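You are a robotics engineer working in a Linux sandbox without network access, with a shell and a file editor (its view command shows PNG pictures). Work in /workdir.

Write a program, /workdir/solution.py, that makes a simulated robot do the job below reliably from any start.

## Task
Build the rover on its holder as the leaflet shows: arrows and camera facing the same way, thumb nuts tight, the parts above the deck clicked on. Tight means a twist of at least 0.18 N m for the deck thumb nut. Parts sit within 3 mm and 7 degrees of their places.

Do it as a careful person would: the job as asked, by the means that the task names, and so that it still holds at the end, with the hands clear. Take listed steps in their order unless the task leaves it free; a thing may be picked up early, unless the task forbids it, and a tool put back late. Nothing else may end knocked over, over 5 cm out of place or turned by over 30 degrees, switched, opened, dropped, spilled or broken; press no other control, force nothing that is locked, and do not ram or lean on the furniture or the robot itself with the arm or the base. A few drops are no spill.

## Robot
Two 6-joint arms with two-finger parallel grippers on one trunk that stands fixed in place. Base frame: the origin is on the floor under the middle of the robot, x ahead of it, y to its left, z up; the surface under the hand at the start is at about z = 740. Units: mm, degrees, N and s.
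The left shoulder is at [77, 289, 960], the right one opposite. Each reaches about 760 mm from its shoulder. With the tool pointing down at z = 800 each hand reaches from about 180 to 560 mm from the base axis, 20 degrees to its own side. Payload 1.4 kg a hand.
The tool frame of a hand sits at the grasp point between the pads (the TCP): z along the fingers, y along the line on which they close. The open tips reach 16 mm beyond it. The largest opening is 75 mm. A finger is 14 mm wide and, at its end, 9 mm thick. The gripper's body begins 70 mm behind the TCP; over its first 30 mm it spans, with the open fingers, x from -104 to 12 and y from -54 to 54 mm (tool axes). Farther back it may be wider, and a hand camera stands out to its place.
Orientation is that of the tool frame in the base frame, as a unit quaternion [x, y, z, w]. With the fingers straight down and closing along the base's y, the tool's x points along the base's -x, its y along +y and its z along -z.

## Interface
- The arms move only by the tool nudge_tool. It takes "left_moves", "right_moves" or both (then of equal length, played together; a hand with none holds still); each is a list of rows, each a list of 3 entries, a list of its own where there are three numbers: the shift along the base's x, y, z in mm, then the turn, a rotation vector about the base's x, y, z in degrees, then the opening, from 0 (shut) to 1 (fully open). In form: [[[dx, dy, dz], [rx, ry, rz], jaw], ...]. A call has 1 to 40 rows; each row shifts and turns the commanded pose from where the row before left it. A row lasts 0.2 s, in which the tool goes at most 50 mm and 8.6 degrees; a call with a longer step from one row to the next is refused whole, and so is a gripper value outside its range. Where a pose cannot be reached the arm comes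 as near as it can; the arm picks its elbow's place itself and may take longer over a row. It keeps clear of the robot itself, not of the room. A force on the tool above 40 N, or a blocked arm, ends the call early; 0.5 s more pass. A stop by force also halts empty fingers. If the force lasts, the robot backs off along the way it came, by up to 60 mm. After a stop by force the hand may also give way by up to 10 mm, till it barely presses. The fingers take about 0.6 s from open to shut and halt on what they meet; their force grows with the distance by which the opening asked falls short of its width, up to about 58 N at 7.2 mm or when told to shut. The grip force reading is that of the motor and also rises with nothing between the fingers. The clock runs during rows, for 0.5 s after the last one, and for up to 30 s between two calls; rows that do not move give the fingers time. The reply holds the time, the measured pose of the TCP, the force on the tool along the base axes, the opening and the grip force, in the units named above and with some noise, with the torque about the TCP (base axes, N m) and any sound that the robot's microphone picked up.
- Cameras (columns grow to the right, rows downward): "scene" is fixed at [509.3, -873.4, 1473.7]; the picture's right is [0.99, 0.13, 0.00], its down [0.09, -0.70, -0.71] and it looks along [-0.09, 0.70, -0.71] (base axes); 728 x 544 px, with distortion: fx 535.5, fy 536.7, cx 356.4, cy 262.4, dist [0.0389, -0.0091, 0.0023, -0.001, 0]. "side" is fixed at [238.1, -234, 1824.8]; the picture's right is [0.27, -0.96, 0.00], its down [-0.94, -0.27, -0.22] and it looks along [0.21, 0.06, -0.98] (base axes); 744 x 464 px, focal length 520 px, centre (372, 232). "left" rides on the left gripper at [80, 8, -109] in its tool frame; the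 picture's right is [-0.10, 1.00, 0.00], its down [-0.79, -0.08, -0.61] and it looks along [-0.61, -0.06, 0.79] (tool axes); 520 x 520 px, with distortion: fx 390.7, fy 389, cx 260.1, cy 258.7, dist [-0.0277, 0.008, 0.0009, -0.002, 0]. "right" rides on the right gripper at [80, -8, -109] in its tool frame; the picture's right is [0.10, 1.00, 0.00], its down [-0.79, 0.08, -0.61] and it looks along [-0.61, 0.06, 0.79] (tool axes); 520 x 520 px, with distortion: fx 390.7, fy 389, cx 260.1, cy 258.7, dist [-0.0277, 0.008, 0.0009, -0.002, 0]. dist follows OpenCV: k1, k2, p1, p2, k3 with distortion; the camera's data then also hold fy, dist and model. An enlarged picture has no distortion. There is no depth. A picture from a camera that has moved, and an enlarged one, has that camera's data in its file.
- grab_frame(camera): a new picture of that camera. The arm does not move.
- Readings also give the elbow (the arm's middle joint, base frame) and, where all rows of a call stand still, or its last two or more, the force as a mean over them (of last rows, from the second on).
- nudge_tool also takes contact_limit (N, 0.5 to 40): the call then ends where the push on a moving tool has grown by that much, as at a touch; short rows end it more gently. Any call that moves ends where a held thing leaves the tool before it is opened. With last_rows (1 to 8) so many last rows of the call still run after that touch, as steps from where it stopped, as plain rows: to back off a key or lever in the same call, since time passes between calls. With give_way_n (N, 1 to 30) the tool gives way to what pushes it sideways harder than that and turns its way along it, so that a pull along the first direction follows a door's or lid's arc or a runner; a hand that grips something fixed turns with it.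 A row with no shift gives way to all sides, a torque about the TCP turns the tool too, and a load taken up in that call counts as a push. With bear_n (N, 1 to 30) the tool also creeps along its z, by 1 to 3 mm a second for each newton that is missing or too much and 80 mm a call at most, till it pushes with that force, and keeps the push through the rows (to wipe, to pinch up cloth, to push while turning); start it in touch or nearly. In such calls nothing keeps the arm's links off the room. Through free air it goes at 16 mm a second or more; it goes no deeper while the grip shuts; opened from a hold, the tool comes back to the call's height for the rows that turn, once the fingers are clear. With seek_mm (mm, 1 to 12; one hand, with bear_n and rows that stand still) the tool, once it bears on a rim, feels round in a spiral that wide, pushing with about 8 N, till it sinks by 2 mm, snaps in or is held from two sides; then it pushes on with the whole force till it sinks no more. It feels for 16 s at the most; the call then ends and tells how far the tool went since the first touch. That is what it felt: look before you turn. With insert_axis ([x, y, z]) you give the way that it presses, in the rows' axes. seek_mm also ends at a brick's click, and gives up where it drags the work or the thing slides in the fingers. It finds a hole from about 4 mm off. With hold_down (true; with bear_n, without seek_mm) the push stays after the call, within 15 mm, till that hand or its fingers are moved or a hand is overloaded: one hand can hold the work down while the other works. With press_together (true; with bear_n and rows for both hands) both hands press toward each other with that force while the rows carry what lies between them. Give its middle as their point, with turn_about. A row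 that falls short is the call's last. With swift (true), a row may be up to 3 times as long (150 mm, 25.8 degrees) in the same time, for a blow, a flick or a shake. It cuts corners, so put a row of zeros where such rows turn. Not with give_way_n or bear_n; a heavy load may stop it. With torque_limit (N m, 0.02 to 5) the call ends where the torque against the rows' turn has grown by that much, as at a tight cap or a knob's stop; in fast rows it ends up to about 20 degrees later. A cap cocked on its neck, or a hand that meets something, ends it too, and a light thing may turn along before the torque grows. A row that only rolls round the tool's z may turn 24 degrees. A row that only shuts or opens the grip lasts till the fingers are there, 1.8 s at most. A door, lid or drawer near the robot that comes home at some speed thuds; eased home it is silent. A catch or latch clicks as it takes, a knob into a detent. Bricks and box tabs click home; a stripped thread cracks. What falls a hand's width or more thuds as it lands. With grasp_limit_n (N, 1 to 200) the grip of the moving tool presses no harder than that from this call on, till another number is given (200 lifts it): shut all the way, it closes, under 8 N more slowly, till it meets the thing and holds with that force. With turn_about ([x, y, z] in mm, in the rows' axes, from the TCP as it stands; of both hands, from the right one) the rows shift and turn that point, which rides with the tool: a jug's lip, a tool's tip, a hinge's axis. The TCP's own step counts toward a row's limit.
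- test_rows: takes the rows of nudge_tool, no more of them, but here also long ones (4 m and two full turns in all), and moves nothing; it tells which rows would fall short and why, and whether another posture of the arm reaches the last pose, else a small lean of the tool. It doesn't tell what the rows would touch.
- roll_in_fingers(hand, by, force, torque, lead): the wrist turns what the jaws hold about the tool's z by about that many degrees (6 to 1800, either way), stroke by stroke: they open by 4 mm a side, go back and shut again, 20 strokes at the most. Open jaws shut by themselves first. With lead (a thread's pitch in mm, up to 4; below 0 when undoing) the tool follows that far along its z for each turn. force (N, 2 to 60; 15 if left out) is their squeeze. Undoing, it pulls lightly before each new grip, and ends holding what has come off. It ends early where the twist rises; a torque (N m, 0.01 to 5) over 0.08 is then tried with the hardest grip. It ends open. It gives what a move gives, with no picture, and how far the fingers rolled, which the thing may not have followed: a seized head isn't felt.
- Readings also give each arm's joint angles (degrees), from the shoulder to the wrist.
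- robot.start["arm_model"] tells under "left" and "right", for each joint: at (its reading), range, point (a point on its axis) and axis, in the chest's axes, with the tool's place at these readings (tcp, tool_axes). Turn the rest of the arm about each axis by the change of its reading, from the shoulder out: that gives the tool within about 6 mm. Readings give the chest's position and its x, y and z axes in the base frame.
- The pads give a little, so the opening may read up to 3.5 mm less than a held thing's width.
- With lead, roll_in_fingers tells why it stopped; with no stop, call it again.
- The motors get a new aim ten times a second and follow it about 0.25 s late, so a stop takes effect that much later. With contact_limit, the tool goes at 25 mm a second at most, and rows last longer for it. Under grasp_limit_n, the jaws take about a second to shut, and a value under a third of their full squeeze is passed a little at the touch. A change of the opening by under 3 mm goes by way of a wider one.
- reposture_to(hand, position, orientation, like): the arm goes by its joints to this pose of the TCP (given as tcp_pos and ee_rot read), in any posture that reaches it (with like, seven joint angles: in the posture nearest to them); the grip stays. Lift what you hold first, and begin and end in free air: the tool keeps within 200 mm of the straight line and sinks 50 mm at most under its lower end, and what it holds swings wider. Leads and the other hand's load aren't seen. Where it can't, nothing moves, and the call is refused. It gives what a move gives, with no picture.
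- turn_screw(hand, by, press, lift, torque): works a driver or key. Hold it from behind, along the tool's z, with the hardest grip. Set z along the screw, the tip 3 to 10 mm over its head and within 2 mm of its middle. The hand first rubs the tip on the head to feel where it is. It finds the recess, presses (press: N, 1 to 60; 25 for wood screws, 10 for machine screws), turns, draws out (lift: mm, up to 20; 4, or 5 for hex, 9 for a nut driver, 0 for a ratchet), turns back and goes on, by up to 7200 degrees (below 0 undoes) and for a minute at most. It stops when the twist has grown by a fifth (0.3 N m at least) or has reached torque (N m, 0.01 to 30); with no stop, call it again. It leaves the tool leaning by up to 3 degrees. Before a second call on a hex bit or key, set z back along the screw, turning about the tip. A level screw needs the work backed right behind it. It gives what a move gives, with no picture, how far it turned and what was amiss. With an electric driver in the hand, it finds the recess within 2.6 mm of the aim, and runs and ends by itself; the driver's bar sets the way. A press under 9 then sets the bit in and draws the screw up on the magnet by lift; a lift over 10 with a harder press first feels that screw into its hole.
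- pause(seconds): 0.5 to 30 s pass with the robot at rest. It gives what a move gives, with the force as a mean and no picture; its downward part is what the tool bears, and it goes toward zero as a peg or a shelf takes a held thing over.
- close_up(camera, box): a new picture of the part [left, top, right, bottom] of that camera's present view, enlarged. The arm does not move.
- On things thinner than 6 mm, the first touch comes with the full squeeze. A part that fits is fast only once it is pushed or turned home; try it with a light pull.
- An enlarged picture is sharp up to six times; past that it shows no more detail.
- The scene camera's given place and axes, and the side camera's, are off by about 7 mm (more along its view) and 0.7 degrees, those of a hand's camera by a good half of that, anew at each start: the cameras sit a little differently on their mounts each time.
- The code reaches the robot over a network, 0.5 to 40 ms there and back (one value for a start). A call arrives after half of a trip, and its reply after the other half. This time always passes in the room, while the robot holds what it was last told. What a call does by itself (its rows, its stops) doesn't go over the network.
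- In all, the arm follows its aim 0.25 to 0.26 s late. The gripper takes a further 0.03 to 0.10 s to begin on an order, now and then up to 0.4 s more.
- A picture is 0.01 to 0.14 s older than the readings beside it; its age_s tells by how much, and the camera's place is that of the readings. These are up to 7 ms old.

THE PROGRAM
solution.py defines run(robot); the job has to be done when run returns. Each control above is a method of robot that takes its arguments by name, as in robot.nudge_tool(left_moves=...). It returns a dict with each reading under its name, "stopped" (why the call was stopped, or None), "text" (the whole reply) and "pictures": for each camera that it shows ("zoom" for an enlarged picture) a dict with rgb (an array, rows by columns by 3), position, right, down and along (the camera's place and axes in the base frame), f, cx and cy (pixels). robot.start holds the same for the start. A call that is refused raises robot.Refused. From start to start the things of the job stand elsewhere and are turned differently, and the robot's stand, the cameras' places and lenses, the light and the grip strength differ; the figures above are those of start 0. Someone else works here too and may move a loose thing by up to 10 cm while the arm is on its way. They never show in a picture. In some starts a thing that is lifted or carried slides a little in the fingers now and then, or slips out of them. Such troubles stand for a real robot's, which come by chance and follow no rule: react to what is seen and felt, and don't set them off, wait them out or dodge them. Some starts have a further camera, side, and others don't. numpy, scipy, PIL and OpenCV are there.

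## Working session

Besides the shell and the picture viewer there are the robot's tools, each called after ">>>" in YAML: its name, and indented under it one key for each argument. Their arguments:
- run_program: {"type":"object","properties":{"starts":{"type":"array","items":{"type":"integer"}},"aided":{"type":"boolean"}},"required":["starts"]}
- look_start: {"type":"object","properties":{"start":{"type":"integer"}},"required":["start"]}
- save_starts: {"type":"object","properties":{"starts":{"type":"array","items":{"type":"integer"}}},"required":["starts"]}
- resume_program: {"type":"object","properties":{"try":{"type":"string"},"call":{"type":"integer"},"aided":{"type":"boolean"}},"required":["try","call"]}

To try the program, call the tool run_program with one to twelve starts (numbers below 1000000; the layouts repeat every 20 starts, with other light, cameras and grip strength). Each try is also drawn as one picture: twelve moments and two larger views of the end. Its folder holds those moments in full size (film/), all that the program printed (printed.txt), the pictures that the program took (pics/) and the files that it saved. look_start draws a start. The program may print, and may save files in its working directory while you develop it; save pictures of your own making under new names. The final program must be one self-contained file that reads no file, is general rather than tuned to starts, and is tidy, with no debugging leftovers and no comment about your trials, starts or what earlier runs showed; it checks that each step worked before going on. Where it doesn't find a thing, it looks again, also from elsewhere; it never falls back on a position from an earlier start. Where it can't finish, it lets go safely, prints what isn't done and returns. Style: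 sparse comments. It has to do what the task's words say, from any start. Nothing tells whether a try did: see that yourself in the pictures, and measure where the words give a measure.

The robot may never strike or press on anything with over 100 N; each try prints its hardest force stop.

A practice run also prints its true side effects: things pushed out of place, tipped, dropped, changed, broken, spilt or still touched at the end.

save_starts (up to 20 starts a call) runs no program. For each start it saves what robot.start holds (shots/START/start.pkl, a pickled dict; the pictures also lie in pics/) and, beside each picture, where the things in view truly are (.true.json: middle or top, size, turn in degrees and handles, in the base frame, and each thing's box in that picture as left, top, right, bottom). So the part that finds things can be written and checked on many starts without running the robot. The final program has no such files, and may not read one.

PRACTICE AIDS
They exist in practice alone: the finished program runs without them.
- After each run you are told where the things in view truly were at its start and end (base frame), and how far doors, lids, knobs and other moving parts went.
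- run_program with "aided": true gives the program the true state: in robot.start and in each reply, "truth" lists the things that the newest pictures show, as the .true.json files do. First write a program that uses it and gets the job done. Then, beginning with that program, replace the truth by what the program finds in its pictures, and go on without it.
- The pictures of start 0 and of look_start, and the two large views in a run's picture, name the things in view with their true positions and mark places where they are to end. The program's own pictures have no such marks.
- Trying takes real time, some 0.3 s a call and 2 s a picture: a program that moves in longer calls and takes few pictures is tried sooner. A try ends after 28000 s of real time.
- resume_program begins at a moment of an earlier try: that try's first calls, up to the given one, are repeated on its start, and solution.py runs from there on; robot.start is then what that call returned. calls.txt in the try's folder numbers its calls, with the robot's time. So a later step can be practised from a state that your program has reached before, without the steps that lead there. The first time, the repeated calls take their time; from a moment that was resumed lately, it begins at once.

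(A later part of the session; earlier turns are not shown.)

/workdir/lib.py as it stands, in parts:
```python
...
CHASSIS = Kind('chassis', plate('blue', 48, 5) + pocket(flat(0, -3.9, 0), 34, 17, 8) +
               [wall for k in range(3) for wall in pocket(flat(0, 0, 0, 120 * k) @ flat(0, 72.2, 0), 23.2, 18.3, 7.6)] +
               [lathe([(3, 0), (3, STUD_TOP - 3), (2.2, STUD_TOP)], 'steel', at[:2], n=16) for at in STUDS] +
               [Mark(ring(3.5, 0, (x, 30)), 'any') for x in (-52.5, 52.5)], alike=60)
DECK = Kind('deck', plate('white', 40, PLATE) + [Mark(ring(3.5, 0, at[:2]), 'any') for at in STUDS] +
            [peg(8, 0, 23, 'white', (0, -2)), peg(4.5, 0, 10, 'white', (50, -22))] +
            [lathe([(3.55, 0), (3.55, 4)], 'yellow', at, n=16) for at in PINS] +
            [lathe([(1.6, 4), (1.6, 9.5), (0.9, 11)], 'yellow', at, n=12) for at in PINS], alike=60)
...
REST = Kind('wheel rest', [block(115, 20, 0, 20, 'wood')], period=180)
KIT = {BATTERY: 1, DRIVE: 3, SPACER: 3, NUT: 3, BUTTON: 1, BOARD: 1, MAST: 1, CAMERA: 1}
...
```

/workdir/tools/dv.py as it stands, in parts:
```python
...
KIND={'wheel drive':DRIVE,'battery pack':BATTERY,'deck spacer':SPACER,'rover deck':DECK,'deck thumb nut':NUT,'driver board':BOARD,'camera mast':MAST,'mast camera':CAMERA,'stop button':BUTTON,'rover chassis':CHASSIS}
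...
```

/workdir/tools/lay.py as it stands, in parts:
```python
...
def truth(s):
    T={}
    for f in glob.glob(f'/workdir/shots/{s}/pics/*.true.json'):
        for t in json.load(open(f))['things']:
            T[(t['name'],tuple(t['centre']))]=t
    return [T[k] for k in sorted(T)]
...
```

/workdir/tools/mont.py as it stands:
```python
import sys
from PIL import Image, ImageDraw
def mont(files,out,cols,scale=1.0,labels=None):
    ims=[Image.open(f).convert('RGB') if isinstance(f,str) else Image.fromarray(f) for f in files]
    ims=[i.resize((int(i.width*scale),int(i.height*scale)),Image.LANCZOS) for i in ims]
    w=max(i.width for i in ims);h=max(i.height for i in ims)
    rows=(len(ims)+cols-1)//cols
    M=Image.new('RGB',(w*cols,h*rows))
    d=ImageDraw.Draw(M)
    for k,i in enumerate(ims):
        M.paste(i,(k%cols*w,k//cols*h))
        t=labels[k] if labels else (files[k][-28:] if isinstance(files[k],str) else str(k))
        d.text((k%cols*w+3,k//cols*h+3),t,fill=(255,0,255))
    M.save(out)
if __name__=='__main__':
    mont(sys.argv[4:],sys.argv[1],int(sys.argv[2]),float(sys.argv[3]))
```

```bash
cd /workdir; cat src/30_fit.py; cat src/35_table.py
```

```text
# ---------------------------------------------------------------- fitting shapes to pictures

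def ramp(x, low, high):
    return np.clip((x - low) / (high - low), 0, 1)


def hues(rgb):
    """Red against green, green against blue, and brightness, all as logarithms."""
    t = np.log(cv2.GaussianBlur(rgb.astype(np.float32), (0, 0), 0.8) + 8)
    return np.stack([t[..., 0] - t[..., 1], t[..., 1] - t[..., 2], t[..., 1]], -1)


def wood_hue(pictures):
    """The table's hues as one camera shows them."""
    h = np.vstack([hues(p['rgb'])[::4, ::4].reshape(-1, 3) for p in pictures])
    h = h[(h[:, 0] > 0.03) & (h[:, 0] < 0.3) & (h[:, 1] > 0.15) & (h[:, 1] < 0.5) & (h[:, 2] > 4.6)]
    return np.median(h, 0) if len(h) > 200 else np.array([0.13, 0.28, 5.2])


class View:
    """An undistorted picture, the camera's pose, its wood hues, and the (shape, pose) pairs that hide things in it."""

    def __init__(self, picture, T, wood, blockers=()):
        self.rgb, self.T, self.wood, self.blockers = picture['rgb'], T, wood, list(blockers)
        self.f = np.array([picture['f'], picture.get('fy', picture['f'])], float)
        self.c = np.array([picture['cx'], picture['cy']]) - 0.5
        self.size = np.array(self.rgb.shape[1::-1])
        self.cache = {}

    def project(self, X):
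        C = apply(inv(self.T), X)
        return C[..., :2] / np.maximum(C[..., 2:], 1.0) * self.f + self.c

    def rays(self, uv):
        d = (np.asarray(uv, float) - self.c) / self.f
        return np.concatenate([d, np.ones(d.shape[:-1] + (1,))], -1) @ self.T[:3, :3].T

    def at_height(self, uv, z):
        d = self.rays(uv)
        return self.T[:3, 3] + d * ((z - self.T[2, 3]) / np.minimum(d[..., 2:], -1e-3))

    def scale(self, X):
        return self.f[0] / max(apply(inv(self.T), X)[2], 1.0)

    def inside(self, uv, margin=0):
        return np.all((uv >= margin) & (uv <= self.size - 1 - margin), -1)

    def hidden(self, X, blockers=(), grow=1.0):
        out = np.zeros(len(X), bool)
        for shape, T in self.blockers + list(blockers):
            back = inv(T)
            out |= shape.hides(apply(back, self.T[:3, 3]), apply(back, X), grow)
        return out

    def cover(self, items, grow=0):
        """The pixels that the (shape, pose) pairs take up."""
        mask = np.zeros(self.rgb.shape[:2], np.uint8)
        for shape, T in items:
            for solid in shape.solids:
                X = apply(T, solid.points)
                X = X[apply(inv(self.T), X)[:, 2] > 5]
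                if len(X) > 2:
                    corners = self.project(X).clip(-9999, 9999).round().astype(np.int32)
                    cv2.fillConvexPoly(mask, cv2.convexHull(corners), 1)
        return cv2.dilate(mask, np.ones((2 * grow + 1,) * 2, np.uint8)) > 0

    def shares(self):
        """How far each pixel could be each of the colours, from 0 to 1."""
        if 'shares' not in self.cache:
            a, b, light = np.moveaxis(hues(self.rgb) - self.wood.astype(np.float32), -1, 0)
            woody = (np.abs(a) < 0.07) & (np.abs(b) < 0.06) & (light > -0.6)
            light = light - (np.percentile(light[woody], 65) - 0.04 if woody.mean() > 0.08 else 0)
            green, blue, red = ramp(-a, 0.2, 0.32) * ramp(b, -0.25, -0.1), ramp(-b, 0.42, 0.55), ramp(a, 0.25, 0.45)
            yellow = ramp(b - 2 * a.clip(max=0), 0.15, 0.25) * ramp(b, -0.08, 0) * ramp(a, -0.25, -0.18) * (1 - red)
            plain = np.clip(1 - green - blue - red - yellow, 0, 1)
            dark, pale = ramp(-light, 0.6, 0.9), ramp(-b, 0.07, 0.15)
            wood = plain * (1 - pale) * (1 - dark)
            self.cache['shares'] = np.array([
                wood, plain * np.maximum(dark, pale * ramp(-light, 0.15, 0.45)),
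                plain * pale * ramp(light, -1.2, -0.9) * ramp(-light, -0.2, 0.05), plain * pale * ramp(light, -1.05, -0.65),
                plain - wood, green, blue, red, yellow, wood * ramp(b + a, 0.1, 0.16), np.ones_like(a)], np.float32)
        return self.cache['shares']

    def tones(self, blur):
        """The picture in a space where steps of hue count more than steps of shade."""
        if blur not in self.cache:
            t = np.log(cv2.GaussianBlur(self.rgb.astype(np.float32), (0, 0), blur) + 40)
            self.cache[blur] = t @ np.array([[0.4, 1.1, -0.8], [0.4, -1.1, -0.8], [0.2, 0, 1.6]], np.float32)
        return self.cache[blur]

    def contrast(self, blur):
        """Edge strength from 0 to 1 in eight directions, widened by about blur pixels."""
        if ('edges', blur) not in self.cache:
            fine = max(0.8, blur / 3)
            t = self.tones(fine)
            gx, gy = (cv2.Sobel(t, cv2.CV_32F, *d, scale=fine / 3) for d in ((1, 0), (0, 1)))
            xx, xy, yy = (cv2.transform(product, np.ones((1, 3))) for product in (gx * gx, gx * gy, gy * gy))
            maps = []
            for c, s in spin(2, np.arange(8) * 22.5)[:, :2, 0].tolist():
                along = xx * (c * c) + xy * (2 * c * s) + yy * (s * s)
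                share = along / (xx + yy + 1e-6)
                m = along / (along + 0.02) * share * share * share
                m = cv2.dilate(m, cv2.getStructuringElement(cv2.MORPH_ELLIPSE, (int(blur) | 1,) * 2))
                maps.append(cv2.GaussianBlur(m, (0, 0), blur / 2))
            self.cache['edges', blur] = np.array(maps)
        return self.cache['edges', blur]


def look_up(image, uv):
    maps = uv.reshape(-1, 2).astype(np.float32)
    pad = -len(maps) % 256
    maps = np.vstack([maps, np.zeros((pad, 2), np.float32)]).reshape(-1, 256, 2)
    out = cv2.remap(image, maps, None, cv2.INTER_LINEAR, borderMode=cv2.BORDER_REPLICATE)
    return out.reshape((-1,) + image.shape[2:])[:uv.size // 2].reshape(uv.shape[:-1] + image.shape[2:])


def pick_pixels(view, maps, which, uv):
    u, v = (np.clip(uv[..., i].round().astype(int), 0, view.size[i] - 1) for i in (0, 1))
    return maps[which, v, u]


def edge_points(view, shape, T, count=300, blockers=(), margin=3):
    """Points on the visible edges: place in the shape, pixel, outward normal in the picture, colour."""
    eye = apply(inv(T), view.T[:3, 3])
    E = shape.edges
    front = np.einsum('ij,ikj->ik', eye - E[:, 0], E[:, 2:]) > 0
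    use = np.nonzero((front[:, 0] != front[:, 1]) | (front.all(1) & shape.sharp))[0]
    ends = view.project(apply(T, E[use, :2].reshape(-1, 3))).reshape(-1, 2, 2)
    lengths = norm(np.diff(ends.clip(-100, view.size + 100), axis=1)[:, 0]) + 1e-6
    total = np.cumsum(lengths)
    s = np.arange(0.5, total[-1], max(2.0, total[-1] / (2 * count))) if len(use) else np.zeros(0)
    k = np.searchsorted(total, s)
    X = E[use[k], 1] + (E[use[k], 0] - E[use[k], 1]) * ((total[k] - s) / lengths[k])[:, None]
    uv = view.project(apply(T, X))
    keep = np.nonzero(view.inside(uv, margin))[0]
    keep = keep[~view.hidden(apply(T, X[keep]), blockers)]
    keep = keep[~shape.hides(eye, X[keep])]
    k, X, uv = k[keep], X[keep], uv[keep]
    normal = unit((ends[k, 1] - ends[k, 0])[:, ::-1] * [1, -1])
    outward = np.sum(normal * (uv - view.project(apply(T, shape.middles[use[k]]))), 1)
    return X, uv, normal * np.where(outward < 0, -1, 1)[:, None], shape.colours[use[k]]


def face_points(view, shape, T, fineness=10):
    """Points on the faces turned to the camera: place in the world, colour, and the area in mm2 that each shows."""
    spacing = shape.radius / fineness
    X, normals, colours = shape.skin(spacing)
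    eye = apply(inv(T), view.T[:3, 3])
    facing = np.sum(normals * unit(eye - X), 1)
    keep = np.nonzero((facing > 0.05) & (colours != COLOURS.index('any')))[0]
    keep = keep[~shape.hides(eye, X[keep])]
    return apply(T, X[keep]), colours[keep], facing[keep] * spacing ** 2


def find_edges(view, uv, normal, colours, reach):
    """The offset along each normal to the likeliest edge within reach, and how clear that edge is."""
    step = max(0.5, reach / 12)
    blur = 0.8 if step < 1.2 else 1.6
    s = np.arange(-int((reach + 2) / step), int((reach + 2) / step) + 1) * step
    line = uv[:, None] + s[:, None] * normal[:, None]
    side = normal[:, None, ::-1] * [1, -1]
    tones = view.tones(blur)
    g = norm(sum(look_up(tones, line + k * side + normal[:, None] * blur) -
                 look_up(tones, line + k * side - normal[:, None] * blur) for k in (-2, 0, 2)) / 3)
    peak = np.zeros_like(g, bool)
    peak[:, 1:-1] = (g[:, 1:-1] >= g[:, :-2]) & (g[:, 1:-1] > g[:, 2:])
    within = pick_pixels(view, view.shares(), colours[:, None], line - 2 * normal[:, None])
    clear = g * g / (g * g + 0.012) * peak * view.inside(line, 1) * (0.3 + 0.7 * within)
    best = np.argmax(clear * np.sqrt(g) * np.exp(-(s / reach) ** 2), 1).clip(1, len(s) - 2)
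    a, b, c = (g[np.arange(len(g)), best + k] for k in (-1, 0, 1))
    fine = np.clip((a - c) / np.minimum(2 * (a - 2 * b + c), -1e-6), -0.5, 0.5)
    return s[best] + fine * step, clear[np.arange(len(g)), best]


def pixel_slopes(view, T, X, normal):
    """How the points move along their normals as the pose twists (in its own axes)."""
    M = inv(view.T) @ T
    C = apply(M, X)
    n = normal * view.f
    d = (np.c_[n, -np.sum(n * C[:, :2], 1) / C[:, 2]] / C[:, 2:]) @ M[:3, :3]
    return np.c_[d, np.cross(X, d) * DEG]


def information(T, shift, turn, axes=np.eye(3), about=(0, 0, 0)):
    """Prior on a twist of T, from the spreads of its shift (of the point about) and its turn along the given axes."""
    R = axes.T @ T[:3, :3]
    A = np.block([[R, R @ np.cross(np.asarray(about, float), np.eye(3)) * DEG], [np.zeros((3, 3)), R]])
    A = A / np.r_[np.broadcast_to(shift, 3), np.broadcast_to(turn, 3)][:, None]
    return A.T @ A


class Fit:
    """A fitted pose, the picture's information on it, and the shares of its edges found, colours matched, faces seen."""

    def __init__(self, view, shape, T, blockers=(), info=np.zeros((6, 6)), found=0.0):
        self.T, self.info, self.found = T, info, found
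        X, colours, area = face_points(view, shape, T)
        uv = view.project(X)
        shown = area * (view.inside(uv) & ~view.hidden(X, blockers))
        self.area = shown.sum()
        self.seen = self.area / max(area.sum(), 1)
        self.match = shown @ pick_pixels(view, view.shares(), colours, uv) / max(self.area, 1)
        self.wooden = shown @ pick_pixels(view, view.shares(), 0, uv) / max(self.area, 1)
        self.score = self.found * self.match


def refine(view, shape, T, prior, centre=None, blockers=(), reaches=(8, 5, 4, 3, 2.5), count=300):
    """Pull the shape's edges onto those in the view; prior is the information on a twist away from centre."""
    centre = T if centre is None else centre
    for reach in reaches:
        X, uv, normal, colours = edge_points(view, shape, T, count, blockers)
        if len(X) < 8:
            return Fit(view, shape, T, blockers)
        offset, clear = find_edges(view, uv, normal, colours, reach)
        J = pixel_slopes(view, T, X, normal)
        away, step = pose_twist(inv(centre) @ T), np.zeros(6)
        for width in np.array([1, 0.6, 0.4, 0.3]) * reach + 0.3:
            w = clear * min(1, 40 / len(X)) / (1 + ((offset - J @ step) / width) ** 2) ** 2 / (0.4 + 0.08 * reach) ** 2
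            info = J.T @ (J * w[:, None])
            step = np.linalg.solve(info + prior, J.T @ (w * offset) - prior @ away)
        T = T @ twist_pose(step)
    near = np.abs(offset - J @ step) < np.clip(0.4 * view.scale(T[:3, 3]), 1.0, 2.0)
    return Fit(view, shape, T, blockers, info, np.mean(np.minimum(2 * clear, 1) * near))


def slide(view, shape, poses, span, taken=(), level=True):
    """Shift each pose by up to span mm to where colours and edges suit best; gives the poses, the best first."""
    scale = view.scale(apply(poses[0], shape.centre))
    step = int(np.clip(max(span * scale / 16, shape.radius * scale / 50), 1, 8))
    n = max(1, int(span * scale / step))
    g = np.arange(-n, n + 1) * step
    blank = view.cover(view.blockers + list(taken))[::step, ::step]

    def windows(maps, unknown):
        maps = np.pad(np.where(blank, np.float32(unknown), maps[:, ::step, ::step]),
                      [(0, 0)] + [(2 * n + 1, 2 * n + 1)] * 2, constant_values=unknown)
        return np.lib.stride_tricks.sliding_window_view(maps, (2 * n + 1,) * 2, (1, 2))

    def gather(maps, which, uv, weights):
        u, v = np.clip(np.round(uv / step).astype(int) + n + 1, 0, np.array(maps.shape[2:0:-1]) - 1).T
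        return np.einsum('i,ijk->jk', (weights / weights.sum()).astype(np.float32), maps[which, v, u])

    shares, edges = windows(view.shares(), 0.45), windows(view.contrast(min(2 * step, 8)), 0.1)
    bare = View(dict(rgb=view.rgb, f=view.f[0], fy=view.f[1], cx=view.c[0] + 0.5, cy=view.c[1] + 0.5), view.T, view.wood)
    results = []
    for T in poses:
        X, colours, area = face_points(view, shape, T, 7)
        _, uv, normal, _ = edge_points(bare, shape, T, 100, margin=-span * scale)
        if len(uv) < 8 or not len(X):
            continue
        which = np.round(np.arctan2(normal[:, 1], normal[:, 0]) * 8 / np.pi).astype(int) % 8
        score = gather(edges, which, uv, np.ones(len(uv))) + gather(shares, colours, view.project(X), area)
        score *= 1 - 0.03 * (g[:, None] ** 2 + g ** 2) / (span * scale) ** 2
        j, i = np.unravel_index(np.argmax(score), score.shape)
        middle = apply(T, shape.centre)
        across = view.T[:3, :3] @ [g[i], g[j], 0] / view.scale(middle)
        moved = view.at_height(view.project(middle + across), middle[2]) - middle if level else across
        results.append((score[j, i], shifted(T, moved)))
    return [T for _, T in sorted(results, key=lambda r: -r[0])] or list(poses)


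# ---------------------------------------------------------------- what lies on the table

CELL = 3.0
GRID = np.stack(np.meshgrid(np.arange(120, 900, CELL), np.arange(-880, 620, CELL), indexing='ij'), -1)
SHOULDERS = np.array([[60, 300], [60, -300]])
IN_REACH = norm(GRID[:, :, None] - SHOULDERS).min(-1) < 800


def disc(radius):
    return cv2.getStructuringElement(cv2.MORPH_ELLIPSE, (2 * int(radius / CELL) + 1,) * 2)


def regions(mask, least):
    """The connected parts of a map that cover at least so many mm2, the largest first."""
    _, labels, stats, _ = cv2.connectedComponentsWithStats(mask.astype(np.uint8))
    return [labels == k for k in np.argsort(-stats[:, 4]) if k and stats[k, 4] * CELL ** 2 >= least]


def on_map(layer, xy):
    index = np.clip(np.round((np.asarray(xy)[..., :2] - GRID[0, 0]) / CELL), 0, np.array(layer.shape) - 1).astype(int)
    return layer[index[..., 0], index[..., 1]]


class Map:
    """The colours that the views show on a level plane, leaving out what the known (shape, pose) pairs cover."""

    def __init__(self, views, known=(), z=TABLE):
        X = np.concatenate([GRID, np.full(GRID.shape[:2] + (1,), z)], -1)
        self.count = np.zeros(GRID.shape[:2], np.float32)
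        total = np.zeros((len(COLOURS),) + GRID.shape[:2], np.float32)
        self.bare = np.zeros(GRID.shape[:2], bool)
        for view in views:
            uv = view.project(X)
            use = view.inside(uv, 2) & (norm(X - view.T[:3, 3]) < 2.2 * (view.T[2, 3] - z))
            u, v = uv[use].round().astype(int).T
            shown = ~(view.cover(view.blockers, 8) | view.cover(known, int(4 * view.f[0] / (view.T[2, 3] - z))))[v, u]
            use[use] = shown
            shares = view.shares()[:, v[shown], u[shown]]
            total[:, use] += shares
            self.count[use] += 1
            self.bare[use] |= shares[0] > 0.6
        self.share = dict(zip(COLOURS, total / np.maximum(self.count, 1)))
        wood = cv2.morphologyEx(self.bare.astype(np.uint8), cv2.MORPH_OPEN, disc(12))
        self.table = np.zeros_like(wood)
        if wood.any():
            cv2.fillConvexPoly(self.table, cv2.convexHull(cv2.findNonZero(wood)), 1)
        self.table = self.table > 0
        self.covered = (self.count > 0) & ~self.bare & (cv2.erode(self.table.astype(np.uint8), disc(6)) > 0)

    def plates(self, colour):
        """The likeliest middles of a plate of this colour, the best first."""
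        share = np.where(self.count > 0, 2 * self.share[colour] * self.table - 1, 0).astype(np.float32)
        inner, outer = (cv2.filter2D(share, -1, disc(r).astype(np.float32)) for r in (95, 135))
        score = (inner - 0.8 * (outer - inner).clip(0)) / disc(95).sum() * IN_REACH
        places = []
        while score.max() > 0.05 and len(places) < 3:
            places.append(GRID[np.unravel_index(np.argmax(score), score.shape)])
            score[norm(GRID - places[-1]) < 120] = 0
        return places

    def fixtures(self):
        """The large things that aren't parts, such as the leaflet."""
        whole = cv2.morphologyEx(self.covered.astype(np.uint8), cv2.MORPH_CLOSE, disc(6))
        core = cv2.morphologyEx(whole, cv2.MORPH_OPEN, disc(42))
        return (cv2.morphologyEx(whole, cv2.MORPH_OPEN, disc(9)) & cv2.dilate(core, disc(30))) > 0

    def spots(self, within):
        """The middles of the small unexplained patches, each with its area and the colours seen there."""
        odd = (self.count > 0) & (self.share['wood'] + self.share['blue'] < 0.55) & within & IN_REACH
        odd = odd.astype(np.uint8)
        odd = cv2.morphologyEx(cv2.morphologyEx(odd, cv2.MORPH_CLOSE, disc(3)), cv2.MORPH_OPEN, disc(3))
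        return [(GRID[patch].mean(0), patch.sum() * CELL ** 2, {c: self.share[c][patch].mean() for c in COLOURS})
                for patch in regions(odd, 110)]


def best_views(views, point, radius, taken=()):
    """The views that show the surroundings of a point, the clearest first."""
    X = point + np.vstack([ring(radius, 0, n=8), ring(radius / 2, radius / 2, n=4)])
    marks = [np.mean(v.inside(v.project(X), 3) & ~v.hidden(X, taken, 3)) for v in views]
    worth = [m ** 4 / norm(v.T[:3, 3] - point) for m, v in zip(marks, views)]
    return [views[k] for k in np.argsort(worth)[::-1] if marks[k] > 0.4]


def lying(kind, T):
    """What is known of a thing's pose from its lying on the table."""
    loose = kind is DRIVE or T[2, 2] < 0.99
    return information(T, (8, 8, 6 if loose else 2.5), (10, 10, 12) if loose else (1, 1, 12), about=kind.shape.centre)


def postures(kind, place, fallen):
    """Lists of poses in which a thing may lie at a place, the likeliest list first."""
    def turned(down, lift=0.0):
        period = kind.period if abs(down[2]) == 1 else 360
        yaws = np.arange(0, period or 1, 6 if kind.shape.radius > 80 else 15)
        return [shifted(kind.resting(unit(down), *place[:2], yaw), lift * UP) for yaw in yaws]

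    yield turned(kind.downs[0], CHASSIS_TOP - 5 - TABLE if kind is CHASSIS else 0)
    if kind is DRIVE:
        yield [T for x in (-0.5, 0, 0.5) for y in (-0.65, -0.3, 0.05) for T in turned([x, y, -1.01], 3)]
    if fallen:
        yield from map(turned, kind.downs[1:])


def search(view, kind, place, span, taken=(), fallen=False):
    """The best Fit of a thing of this kind that lies within span mm of a place on the table."""
    best = None
    for poses in postures(kind, place, fallen):
        fits = [settle(view, kind, T, taken) for T in slide(view, kind.shape, poses, span, taken)[:2 + len(poses) // 70]]
        best = max(fits + [best] * bool(best), key=lambda fit: fit.score)
        if kind is DRIVE and (best.score < 0.2 or best.score > 0.72) and not fallen:
            break
    turns = range(kind.alike, 360, kind.alike) if kind.alike else ()
    best = max([best] + [settle(view, kind, best.T @ flat(0, 0, 0, yaw), taken) for yaw in turns], key=lambda fit: fit.score)
    return settle(view, kind, by_arrow(view, kind, best.T), taken) if kind in (CHASSIS, DECK) else best


def by_arrow(view, kind, T):
    """A plate's pose, turned by sixths until its arrow is where the view shows yellow."""
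    corners = kind.shape.pieces[1].points
    poses = T @ pose(R=spin(2, np.arange(0, 360, 60)))
    uv = view.project(apply(poses, (corners + 2 * corners.mean(0)) / 3).reshape(-1, 3))
    yellow = (pick_pixels(view, view.shares(), COLOURS.index('yellow'), uv) * view.inside(uv)).reshape(6, -1).mean(1)
    return poses[np.argmax(yellow)] if yellow.max() > yellow[0] + 0.5 else T


def grounded(kind, T):
    """The pose moved onto the table; a drive may also lie higher, on its rest."""
    drop = apply(T, kind.shape.points)[:, 2].min() - TABLE
    return T if kind is CHASSIS else shifted(T, -UP * (min(drop, 0) if kind is DRIVE else drop))


def settle(view, kind, T, taken=()):
    first = np.clip(0.12 * kind.shape.radius * view.scale(T[:3, 3]), 5, 16)
    return refine(view, kind.shape, T, lying(kind, T), blockers=taken, reaches=np.geomspace(first, 2.5, 6))


def gain(fit):
    return fit.area * (2 * fit.match - 1) * fit.found


def convincing(fit):
    return fit.found > 0.55 and fit.match > 0.66 and fit.seen > 0.45
```

```bash
cd /workdir; grep -n "def \|^class " src/20_shape.py; cat tools/show.py | head -30; ls runs | tail -12; free -m; nproc
```

```text
6:class Solid:
9:    def __init__(self, points, colour, edges='all'):
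23:    def moved(self, T):
27:class Mark:
30:    def __init__(self, points, colour, normal=UP):
36:    def moved(self, T):
40:def ring(r, z, at=(0, 0), n=32):
46:def square(hx, hy, z, at=(0, 0)):
50:def lathe(profile, colour, at=(0, 0), edges='all', n=32):
54:def block(hx, hy, z0, z1, colour, at=(0, 0), round_=0.0, edges='all'):
64:class Shape:
67:    def __init__(self, pieces):
81:    def skin(self, spacing):
100:    def cloud(self, spacing):
106:    def hides(self, eye, X, grow=-0.15):
119:    def gap(self, X):
124:class Field:
127:    def __init__(self, shape, cell, margin):
133:    def __call__(self, X):
from harness import *
from dv import ov,mont,overlay
run=sys.argv[1]; ims=[]; lab=[]; size=int(os.environ.get('S',520))
for n in sys.argv[2:]:
    v,items=getview(run,n); it=[i for _,i in items if i]
    ims.append(ov(v,it[:1] if os.environ.get('Z') else it,size) if it else v.rgb); lab.append(items[0][0][:60])
mont(ims,'v/a.png',min(len(ims),1600//size),labels=lab)
027_start14
028_start4
029_start14
030_start1
031_start14
032_start14
033_start1
033_start11
033_start12
033_start2
033_start5
033_start9
               total        used        free      shared  buff/cache   available
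Mem:            3987         340        3554          13         318        3647
Swap:              0           0           0
2
```

```bash
cd /workdir; for r in runs/033*; do echo $r; tail -2 $r/printed.txt; tail -1 $r/calls.txt | cut -c1-100; ls $r/pics | wc -l; ls -l --time-style=full-iso $r | awk '{print $7}' | sort | sed -n '2p;$p'; done; du -sh runs; df -h /workdir | tail -1
```

```text
runs/033_start1
UNFINISHED a thumb nut lies where no hand can take it
calls 572 cpu 135
572 1261.6 s close_up
318
00:00:00.000000000
14:43:14.248188882
runs/033_start11
UNFINISHED a thumb nut lies where no hand can take it
calls 551 cpu 161
551 1246.2 s close_up
314
00:00:00.000000000
14:43:39.868189723
runs/033_start12
UNFINISHED the spacer could not be fitted
calls 389 cpu 217
389 793.5 s reposture_to
254
00:00:00.000000000
14:36:33.924175729
runs/033_start2
UNFINISHED the battery could not be fitted
calls 648 cpu 146
648 1194.7 s nudge_tool
432
00:00:00.000000000
14:41:01.624184525
runs/033_start5
UNFINISHED a spacer lies where no hand can take it
calls 480 cpu 127
480 908.0 s close_up
274
00:00:00.000000000
14:38:05.012178722
runs/033_start9
UNFINISHED the wheel drive could not be fitted
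calls 434 cpu 131
434 799.6 s nudge_tool
336
00:00:00.000000000
14:35:52.800174378
3.0G	runs
/dev/vda        252G  4.6G   77G   6% /
```

```bash
cd /workdir; for s in 1 9 12 5; do echo "#### $s"; grep -E "==|LOST|left the tool|thud|closed" runs/033_start$s/say.txt | cut -c1-170; done
```

```text
#### 1
56 == battery [404.1 153.2 751.0] right seat 0 1.31 22.60 22.50 122.30
64 closed -0.60
79 == wheel drive [480.2 311.7 760.3] left seat 1 0.51 12.61 7.50 195.30
87 closed -1.10
99 == wheel drive [503.0 174.3 760.7] left seat None 1.96 18.80 19.34 232.50
110 closed -0.60
117 == wheel drive [387.6 175.3 762.0] right seat 0 0.87 19.34 0.00 260.80
125 closed -0.80
134 == wheel drive [383.0 179.6 762.0] right seat 0 0.87 19.34 0.00 296.60
143 closed -0.50
152 == wheel drive [361.3 129.6 762.0] right seat 2 0.57 11.84 7.50 326.20
161 closed -0.90
173 == wheel drive [637.1 317.1 762.1] left seat None 2.10 19.86 19.34 362.80
183 closed -0.90
190 == wheel drive [388.7 174.8 762.0] right seat 0 0.87 19.34 0.00 393.00
200 closed 6.30
202 == wheel drive [384.3 176.1 761.3] right seat 0 1.57 19.37 0.00 414.10
211 closed -0.20
220 == wheel drive [360.1 129.3 762.0] right seat 0 0.87 19.34 0.00 444.70
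229 closed -0.90
242 == wheel drive [385.2 178.6 762.0] right seat 0 0.87 19.34 0.00 485.50
249 closed -0.90
258 == wheel drive [382.2 177.1 762.0] right seat 0 0.87 19.34 0.00 513.80
267 closed -0.60
276 == wheel drive [382.0 178.6 762.0] right seat 0 0.87 19.34 0.00 543.70
285 closed -1.00
294 == spacer [308.5 -135.3 757.0] right seat 0 0.21 0.35 0.00 570.50
301 closed -1.70
321 == spacer [452.0 93.9 757.9] right seat 1 0.30 8.46 7.50 625.30
328 closed -1.30
339 == spacer [388.1 303.5 758.9] left seat 2 0.95 21.73 22.50 656.60
349 closed -1.80
358 == spacer [455.5 57.5 760.0] right seat 2 0.21 0.00 0.00 689.10
370 closed -1.50
387 == deck [399.6 -430.3 756.0] right seat 0 0.35 0.79 0.00 745.40
396 closed -0.80
421 == thumb nut [335.5 32.5 742.2] right seat 0 1.24 1.11 0.00 801.40
428 closed -1.70
567 == thumb nut [510.6 16.5 743.8] left seat None 1.42 0.46 0.00 1247.60
570 LOST thumb nut [510.6 16.5 743.8]
#### 9
56 == battery [419.9 178.2 752.4] right seat 0 1.96 29.94 30.00 121.40
68 closed -1.00
77 == wheel drive [439.7 385.2 763.3] left seat 1 0.51 12.85 7.50 186.60
90 == wheel drive [436.8 384.1 764.5] left seat 1 1.20 12.36 7.50 210.40
102 == wheel drive [437.3 383.7 764.8] left seat 1 1.42 4.86 15.00 226.30
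110 closed -0.10
122 == wheel drive [540.4 376.5 758.0] left seat None 2.35 16.59 19.34 257.90
131 closed -0.80
138 == wheel drive [417.0 171.7 762.0] right seat 2 0.74 19.34 0.00 285.80
146 closed -0.80
167 == wheel drive [653.9 134.5 765.0] left seat None 4.08 31.51 49.34 340.10
175 closed 0.30
176 nudge_tool TEXT stopped in row 7 (left hand): the held thing left the tool; the commanded pose is now the measured one
177 LOST wheel drive [659.0 133.9 835.0]
181 == wheel drive [656.2 142.0 773.1] left seat None 3.49 30.31 49.34 371.80
190 closed -0.90
197 == wheel drive [432.4 199.6 762.0] right seat 0 1.16 26.84 7.50 401.40
209 == wheel drive [431.9 199.4 762.0] right seat 0 1.86 27.06 7.50 423.30
221 == wheel drive [446.9 195.5 761.6] right seat 0 1.87 20.74 7.50 440.10
235 == wheel drive [457.1 184.7 762.2] right seat 0 2.39 29.34 22.50 462.90
247 == wheel drive [466.1 187.0 760.9] right seat 0 2.73 41.08 22.50 486.30
259 == wheel drive [477.1 171.3 761.9] left seat None 2.24 18.52 19.34 505.60
269 closed -0.50
276 == wheel drive [431.8 176.4 762.0] right seat 0 1.15 26.84 7.50 539.00
289 == wheel drive [431.6 177.7 762.0] right seat 0 1.57 19.60 0.00 562.10
301 == wheel drive [431.0 175.8 761.5] right seat 0 1.80 20.57 7.50 579.50
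313 == wheel drive [435.5 180.7 761.5] right seat 0 1.30 34.04 15.00 600.20
325 == wheel drive [444.2 182.3 761.4] right seat 0 1.67 19.02 0.00 617.70
334 == wheel drive [447.3 184.6 760.2] right seat 0 1.85 26.50 7.50 631.30
341 == wheel drive [449.6 186.8 761.3] left seat None 1.41 4.13 4.34 643.00
349 closed -1.20
356 == wheel drive [432.6 199.7 762.0] right seat 0 1.16 26.84 7.50 672.70
369 == wheel drive [437.5 204.6 762.0] right seat 0 2.01 34.27 15.00 697.00
381 == wheel drive [443.7 205.2 761.7] right seat 0 1.99 33.67 15.00 713.20
393 == wheel drive [457.6 201.9 761.6] right seat 0 2.09 20.54 7.50 729.30
407 == wheel drive [461.5 201.2 767.4] right seat 0 2.78 35.31 30.00 753.00
419 == wheel drive [463.3 200.2 762.1] left seat None 2.45 3.76 3.16 771.30
427 closed -0.40
#### 12
56 == battery [469.4 83.9 749.3] right seat 0 1.30 22.24 22.50 118.90
64 closed -0.80
73 == wheel drive [608.2 127.6 769.5] left seat 1 1.29 21.90 22.50 184.10
83 closed -0.90
84 nudge_tool TEXT stopped in row 6 (left hand): the held thing left the tool; the commanded pose is now the measured one
85 LOST wheel drive [610.1 125.2 818.8]
89 == wheel drive [604.6 128.4 770.5] left seat 1 1.29 21.99 22.50 219.40
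96 closed -1.00
105 == wheel drive [460.8 221.1 762.1] left seat None 2.21 19.34 19.34 251.40
116 closed 9.60
118 == wheel drive [462.1 214.3 762.7] left seat None 2.40 3.46 3.16 268.80
125 closed -0.30
132 == wheel drive [457.5 125.4 762.0] right seat 0 1.15 26.84 7.50 290.70
145 == wheel drive [459.4 123.9 761.1] right seat 0 1.78 20.65 7.50 312.80
152 == wheel drive [457.6 120.7 759.8] right seat 0 1.78 33.73 15.00 325.40
164 == wheel drive [460.2 123.4 761.2] right seat 0 1.84 26.47 7.50 342.90
176 == wheel drive [461.5 121.0 761.1] right seat 0 2.50 34.13 15.00 357.50
189 closed 0.50
198 == wheel drive [494.1 136.7 762.0] right seat 0 1.16 26.84 7.50 394.00
210 == wheel drive [497.6 131.3 761.1] right seat 0 1.67 19.13 0.00 409.80
219 closed -0.10
246 == wheel drive [607.0 43.4 770.0] left seat None 1.81 29.69 10.66 465.40
258 closed -0.90
265 == wheel drive [433.2 126.4 762.0] right seat 2 0.56 19.34 0.00 500.80
273 closed -0.90
282 == spacer [569.9 -242.3 756.5] right seat 0 0.21 1.07 0.00 534.50
291 closed -2.20
317 == spacer [537.0 39.7 756.5] left seat 2 0.95 22.46 22.50 599.30
327 closed -1.70
335 nudge_tool TEXT stopped in row 17 (left hand): the held thing left the tool; the commanded pose is now the measured one
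336 LOST spacer [540.4 23.2 805.9]
341 == spacer [698.6 151.7 753.2] left seat 2 2.29 37.90 37.50 642.20
343 == spacer [698.6 151.7 753.2] left seat 2 2.99 37.90 37.50 649.60
345 == spacer [698.6 151.7 753.2] left seat 2 3.25 45.07 45.00 656.00
347 == spacer [698.6 151.7 753.2] left seat 2 3.22 45.62 45.00 662.70
349 == spacer [698.6 151.7 753.2] left seat 2 3.69 37.90 37.50 669.20
351 == spacer [698.6 151.7 753.2] left seat 2 3.95 45.07 45.00 676.00
353 == spacer [698.6 151.7 753.2] left seat 2 3.92 45.62 45.00 682.40
355 == spacer [698.6 151.7 753.2] left seat 2 4.39 37.90 37.50 689.00
357 == spacer [698.6 151.7 753.2] left seat 2 4.65 45.07 45.00 695.50
359 == spacer [698.6 151.7 753.2] left seat 2 4.62 45.62 45.00 701.50
361 == spacer [698.6 151.7 753.2] left seat 2 5.09 37.90 37.50 708.00
363 == spacer [698.6 151.7 753.2] left seat 2 5.35 45.07 45.00 713.10
365 == spacer [698.6 151.7 753.2] left seat 2 5.32 45.62 45.00 718.40
367 == spacer [698.6 151.7 753.2] left seat 2 5.79 37.90 37.50 725.20
369 == spacer [698.6 151.7 753.2] left seat 2 6.05 45.07 45.00 731.60
371 == spacer [698.6 151.7 753.2] left seat 2 6.02 45.62 45.00 738.10
373 == spacer [698.6 151.7 753.2] left seat 2 6.49 37.90 37.50 743.20
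375 == spacer [698.6 151.7 753.2] left seat 2 6.75 45.07 45.00 749.10
377 == spacer [698.6 151.7 753.2] left seat 2 6.72 45.62 45.00 755.70
379 == spacer [698.6 151.7 753.2] left seat 2 7.19 37.90 37.50 761.40
381 == spacer [698.6 151.7 753.2] left seat 2 7.45 45.07 45.00 768.10
383 == spacer [698.6 151.7 753.2] left seat 2 7.42 45.62 45.00 774.60
385 == spacer [698.6 151.7 753.2] left seat 2 7.89 37.90 37.50 781.30
387 == spacer [698.6 151.7 753.2] left seat 2 8.15 45.07 45.00 787.60
#### 5
56 == battery [586.9 342.6 751.0] left seat 0 2.03 30.17 30.00 119.60
63 closed -0.70
72 == wheel drive [525.6 201.9 759.5] left seat 1 0.50 12.04 7.50 177.30
79 closed -0.70
92 == wheel drive [660.3 -51.7 760.2] right seat 0 2.11 42.96 22.50 215.20
100 == wheel drive [661.6 -52.1 762.7] right seat 0 2.89 40.82 22.50 232.70
112 == wheel drive [663.4 -52.8 761.8] right seat 0 3.10 34.86 30.00 249.40
119 closed 0.20
131 == wheel drive [682.0 160.1 766.2] left seat None 5.43 49.62 54.94 282.70
139 closed 0.10
146 == wheel drive [458.4 103.2 762.0] right seat 2 0.61 11.84 7.50 312.40
154 closed -0.90
163 == spacer [324.1 -116.7 759.1] right seat 0 0.21 1.16 0.00 346.50
170 closed -1.90
184 == spacer [447.9 231.2 757.1] left seat 2 0.94 21.87 22.50 388.40
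192 closed -1.60
203 == spacer [543.3 102.8 756.0] right seat 1 1.56 30.69 30.00 423.20
211 closed -1.30
260 == spacer [530.2 -303.7 760.0] right seat 1 0.21 0.00 0.00 531.60
267 closed -2.10
332 == spacer [528.9 -308.5 760.0] right seat 1 0.25 0.00 0.00 656.50
339 closed -1.80
404 == spacer [530.8 -304.4 760.0] right seat 1 0.21 0.00 0.00 781.40
413 closed -2.20
478 == spacer [530.6 -304.1 760.0] right seat 1 0.21 0.00 0.00 903.90
```

```bash
cd /workdir; cat tools/lay.py; cat dev/plans.py; cat dev/stock.py; ls /tmp/w*.pkl; ls dev tools
```

```text
import json,glob,pickle
def truth(s):
    T={}
    for f in glob.glob(f'/workdir/shots/{s}/pics/*.true.json'):
        for t in json.load(open(f))['things']:
            T[(t['name'],tuple(t['centre']))]=t
    return [T[k] for k in sorted(T)]
def start(s): return pickle.load(open(f'/workdir/shots/{s}/start.pkl','rb'))
from harness import *
from dv import KIND,true_pose
from lay import truth
sys.path.insert(0,'dev'); from stock import frame
def slant(T): return round(float(angle(T[:3,2],-UP)))
def world(s):
    b=load(f'/tmp/w{s}.pkl'); w=b.world; F=frame(s,b)
    for th in list(w.things):
        if th.loose and not [t for t in truth(s) if KIND.get(t['name']) is th.kind and norm(apply(F,t['centre'])-th.middle)<18]: w.things.remove(th)
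    for t in truth(s):
        k=KIND.get(t['name'])
        if k in KIT and not [th for th in w.things if th.kind is k and norm(apply(F,t['centre'])-th.middle)<18]: w.things.append(Thing(k,F@true_pose(t)))
    for th in w.things:
        if th.loose and th.kind is not DRIVE or th.kind is REST: th.T[2,3]+=TABLE-apply(th.T,th.shape.points)[:,2].min()
    return b
if __name__=='__main__':
  for s in map(int,sys.argv[1:]):
    b=world(s); w=b.world; out=[]; T0=time.time(); bases={CHASSIS:b.chassis}
    for step in STEPS:
        seats={k:bases[step.base].T@S for k,S in enumerate(step.seats)}; n=0
        while seats and n<10:
            n+=1; things=[t for t in w.things if t.kind is step.kind and t.loose]; t0=time.time()
            r=choose(w,b.arms,step,things,seats,b.chassis.T)
            if not r[0]:
                out.append(f'**{step.kind.name[-6:]} NONE {things[0].middle.round()}**'); things[0].T=seats.popitem()[1]; things[0].loose=False; bases[step.kind]=things[0]; continue
            m,k=r; t=m.thing; out.append(f"{step.kind.name[-6:]}{'>' if k is None else ''}:{m.arm.name[0]}{slant(t.T@m.grasp)}/{slant(m.goal@m.grasp)} c{m.cost:.1f}"+('x' if len(m.start.way_out)>1 else '')+(f' ({time.time()-t0:.0f}s)' if time.time()-t0>3 else ''))
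            t.T=m.goal
            if k is not None: t.T=seats.pop(k); t.loose=False; bases[step.kind]=t
    print(s,round(time.time()-T0),'; '.join(out),flush=True)
from harness import *
from dv import ov,mont,KIND,true_pose
from lay import truth
CH={3:(400,-230,-90),4:(438,14,-135),6:(450,-180,-90),8:(450,-230,-90),14:(400,-180,-90),15:(400,-180,-90),18:(400,-180,-90)}
def frame(s,b):
    c=CH.get(s%20,(450,-130,-90)); return b.chassis.T@inv(flat(c[0],c[1],768,c[2])@flat(0,4,0))
def draw(b,n=1):
    im=np.zeros(GRID.shape[:2]+(3,),'u1'); w=b.world; im[w.open_table>0]=(190,160,110); im[w.fixtures]=(90,90,90); im=cv2.resize(im,None,fx=1.5,fy=1.5,interpolation=0)
    P=lambda X:((X[...,:2]-GRID[0,0])/2)[...,::-1].round().astype('i4')
    col=dict(blue=(40,80,220),white=(255,255,255),black=(0,0,0),green=(0,160,0),yellow=(255,230,0),red=(255,0,0),grey=(130,130,130),steel=(200,200,220),wood=(255,130,0))
    for t in sorted(w.things,key=lambda t:t.middle[2]):
        for so in t.shape.solids: cv2.fillConvexPoly(im,cv2.convexHull(P(apply(t.T,so.points))),col[so.colour])
    for d in w.doubts: cv2.circle(im,P(d[0]).tolist(),6,(255,0,255),1)
    return im[::-1,::-1].copy()
if __name__=='__main__':
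    ims=[]
    for s in map(int,sys.argv[1:]):
        b,V,n=load(f'runs/017_start{s}/survey.pkl'); V=[View(p,T,w,[(hand_shape(75),tool)]) for p,T,w,tool in V]; t0=time.time()
        b.take_stock(V); dump(b,f'/tmp/w{s}.pkl'); F=frame(s,b); left=[t for t in truth(s) if t['name'] in KIND and 'chassis' not in t['name']]; out=[]; errs=[]
        for th in b.world.things:
            k=th.kind; c=apply(inv(F),th.middle)
            if k in(CHASSIS,REST): continue
            t=[t for t in left if KIND[t['name']] is k and norm(c-t['centre'])<18]
            if t:
                left.remove(t[0]); e=pose_twist(inv(true_pose(t[0]))@inv(F)@th.T); a=abs(wrap(e[5],k.period)) if k.period else 0; errs.append(norm(c-t[0]['centre']))
                if a>5 or norm(e[3:5])>6 and k.period or th.trust<.5: out.append(f'{k.name} err {e.round().tolist()} {th.trust:.2f}')
            else: out.append(f'FALSE {k.name} {c.round()} {th.trust:.2f}')
        print(s,round(time.time()-t0),np.round([np.median(errs),max(errs)],1),out,'MISSED',[(t['name'],t['centre']) for t in left],'doubts',len(b.world.doubts)); ims.append(draw(b))
    mont(ims,f'v/a{sys.argv[1]}.png',2)
/tmp/w0.pkl
/tmp/w1.pkl
/tmp/w10.pkl
/tmp/w14.pkl
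/tmp/w18.pkl
/tmp/w3.pkl
/tmp/w4.pkl
/tmp/w6.pkl
/tmp/w7.pkl
dev:
cal2.pkl
collect.py
d.py
drift.py
e.py
f.py
fitp.py
fric.py
ident.py
models.py
plans.py
stock.py
t.py

tools:
__pycache__
aims.py
build.sh
calls.py
dev0.py
dv.py
ed.py
harness.py
kin0.py
lay.py
mont.py
plot.py
show.py
```

```bash
cd /workdir; cat > dev/t.py <<'E'
from harness import *
from dv import KIND,true_pose
from lay import truth
for t in truth(0): print({k:v for k,v in t.items() if k not in('box',)})
import inspect,dv; print(inspect.getsource(dv.true_pose)); print(KIND.keys())
for s in range(20):
    T=truth(s); import collections; c=collections.Counter(KIND[t['name']] for t in T if t['name'] in KIND)
    print(s,[k.name for k,n in {**KIT,DECK:1,CHASSIS:1,REST:1}.items() if c[k]!=n],[(t['name'],t['centre'],t.get('turn')) for t in T if 'leaflet' in t['name']])
E
./py dev/t.py | cut -c1-260
```

```text
{'name': 'battery pack', 'centre': [438.0, 43.0, 752.0], 'size': [66.0, 32.0, 24.0], 'yaw': 3.0, 'tilt': 0, 'foot_top_z': [740.0, 764.0]}
{'name': 'camera mast', 'centre': [581.0, -304.0, 787.0], 'size': [34.0, 34.0, 95.0], 'yaw': 101.0, 'tilt': 0, 'foot_top_z': [740.0, 835.0]}
{'name': 'deck spacer', 'centre': [315.0, -41.0, 760.0], 'size': [16.0, 16.0, 40.0], 'yaw': -93.0, 'tilt': 0, 'foot_top_z': [740.0, 780.0]}
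{'name': 'deck spacer', 'centre': [351.0, 230.0, 760.0], 'size': [16.0, 16.0, 40.0], 'yaw': -176.0, 'tilt': 0, 'foot_top_z': [740.0, 780.0]}
{'name': 'deck spacer', 'centre': [403.0, 236.0, 760.0], 'size': [16.0, 16.0, 40.0], 'yaw': -6.0, 'tilt': 0, 'foot_top_z': [740.0, 780.0]}
{'name': 'deck thumb nut', 'centre': [356.0, 163.0, 747.0], 'size': [28.0, 28.0, 15.0], 'yaw': 174.0, 'tilt': 0, 'foot_top_z': [740.0, 755.0]}
{'name': 'deck thumb nut', 'centre': [424.0, 120.0, 747.0], 'size': [28.0, 28.0, 15.0], 'yaw': -153.0, 'tilt': 0, 'foot_top_z': [740.0, 755.0]}
{'name': 'deck thumb nut', 'centre': [628.0, 153.0, 747.0], 'size': [28.0, 28.0, 15.0], 'yaw': -157.0, 'tilt': 0, 'foot_top_z': [740.0, 755.0]}
{'name': 'driver board', 'centre': [381.0, -216.0, 749.0], 'size': [56.0, 40.0, 18.0], 'yaw': -120.0, 'tilt': 0, 'foot_top_z': [740.0, 758.0]}
{'name': 'mast camera', 'centre': [601.0, -439.0, 763.0], 'size': [34.0, 27.0, 46.0], 'yaw': 86.0, 'tilt': 0, 'foot_top_z': [740.0, 786.0]}
{'name': 'rover chassis', 'centre': [450.0, -130.0, 793.0], 'size': [229.0, 198.0, 59.0], 'yaw': -90.0, 'tilt': 0, 'foot_top_z': [764.0, 823.0]}
{'name': 'rover deck', 'centre': [420.0, -382.0, 754.0], 'size': [229.0, 198.0, 27.0], 'yaw': -90.0, 'tilt': 0, 'foot_top_z': [740.0, 767.0]}
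{'name': 'stop button', 'centre': [536.0, -547.0, 755.0], 'size': [31.0, 31.0, 31.0], 'yaw': -112.0, 'tilt': 0, 'foot_top_z': [740.0, 771.0]}
{'name': 'wheel drive', 'centre': [491.0, 265.0, 762.0], 'size': [66.0, 62.0, 56.0], 'yaw': -90.0, 'tilt': 19, 'foot_top_z': [725.0, 799.0]}
{'name': 'wheel drive', 'centre': [602.0, -36.0, 762.0], 'size': [66.0, 62.0, 56.0], 'yaw': 57.0, 'tilt': 19, 'foot_top_z': [725.0, 799.0]}
{'name': 'wheel drive', 'centre': [769.0, 126.0, 762.0], 'size': [66.0, 62.0, 56.0], 'yaw': 153.0, 'tilt': 19, 'foot_top_z': [725.0, 799.0]}
def true_pose(t):
    k=KIND[t['name']]; c=np.array(t['centre'])
    if k is DRIVE: R=spin(2,t['yaw']-90)@spin(0,t['tilt'])
    else: R=spin(2,t['yaw'])
    T=pose(c-R@k.shape.centre,R)
    if k is not DRIVE: T[2,3]={DECK:744,CHASSIS:768}.get(k,740)
    return T

dict_keys(['wheel drive', 'battery pack', 'deck spacer', 'rover deck', 'deck thumb nut', 'driver board', 'camera mast', 'mast camera', 'stop button', 'rover chassis'])
0 ['wheel rest'] []
1 ['wheel rest'] []
2 ['wheel rest'] []
3 ['chassis', 'wheel rest'] []
4 ['wheel rest'] []
5 ['wheel rest'] []
6 ['chassis', 'wheel rest'] []
7 ['wheel rest'] []
8 ['wheel rest'] []
9 ['wheel rest'] []
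10 ['wheel rest'] []
11 ['wheel rest'] []
12 ['wheel rest'] []
13 ['wheel rest'] []
14 ['chassis', 'wheel rest'] []
15 ['wheel rest'] []
16 ['chassis', 'wheel rest'] []
17 ['wheel rest'] []
18 ['wheel rest'] []
19 ['wheel rest'] []
```

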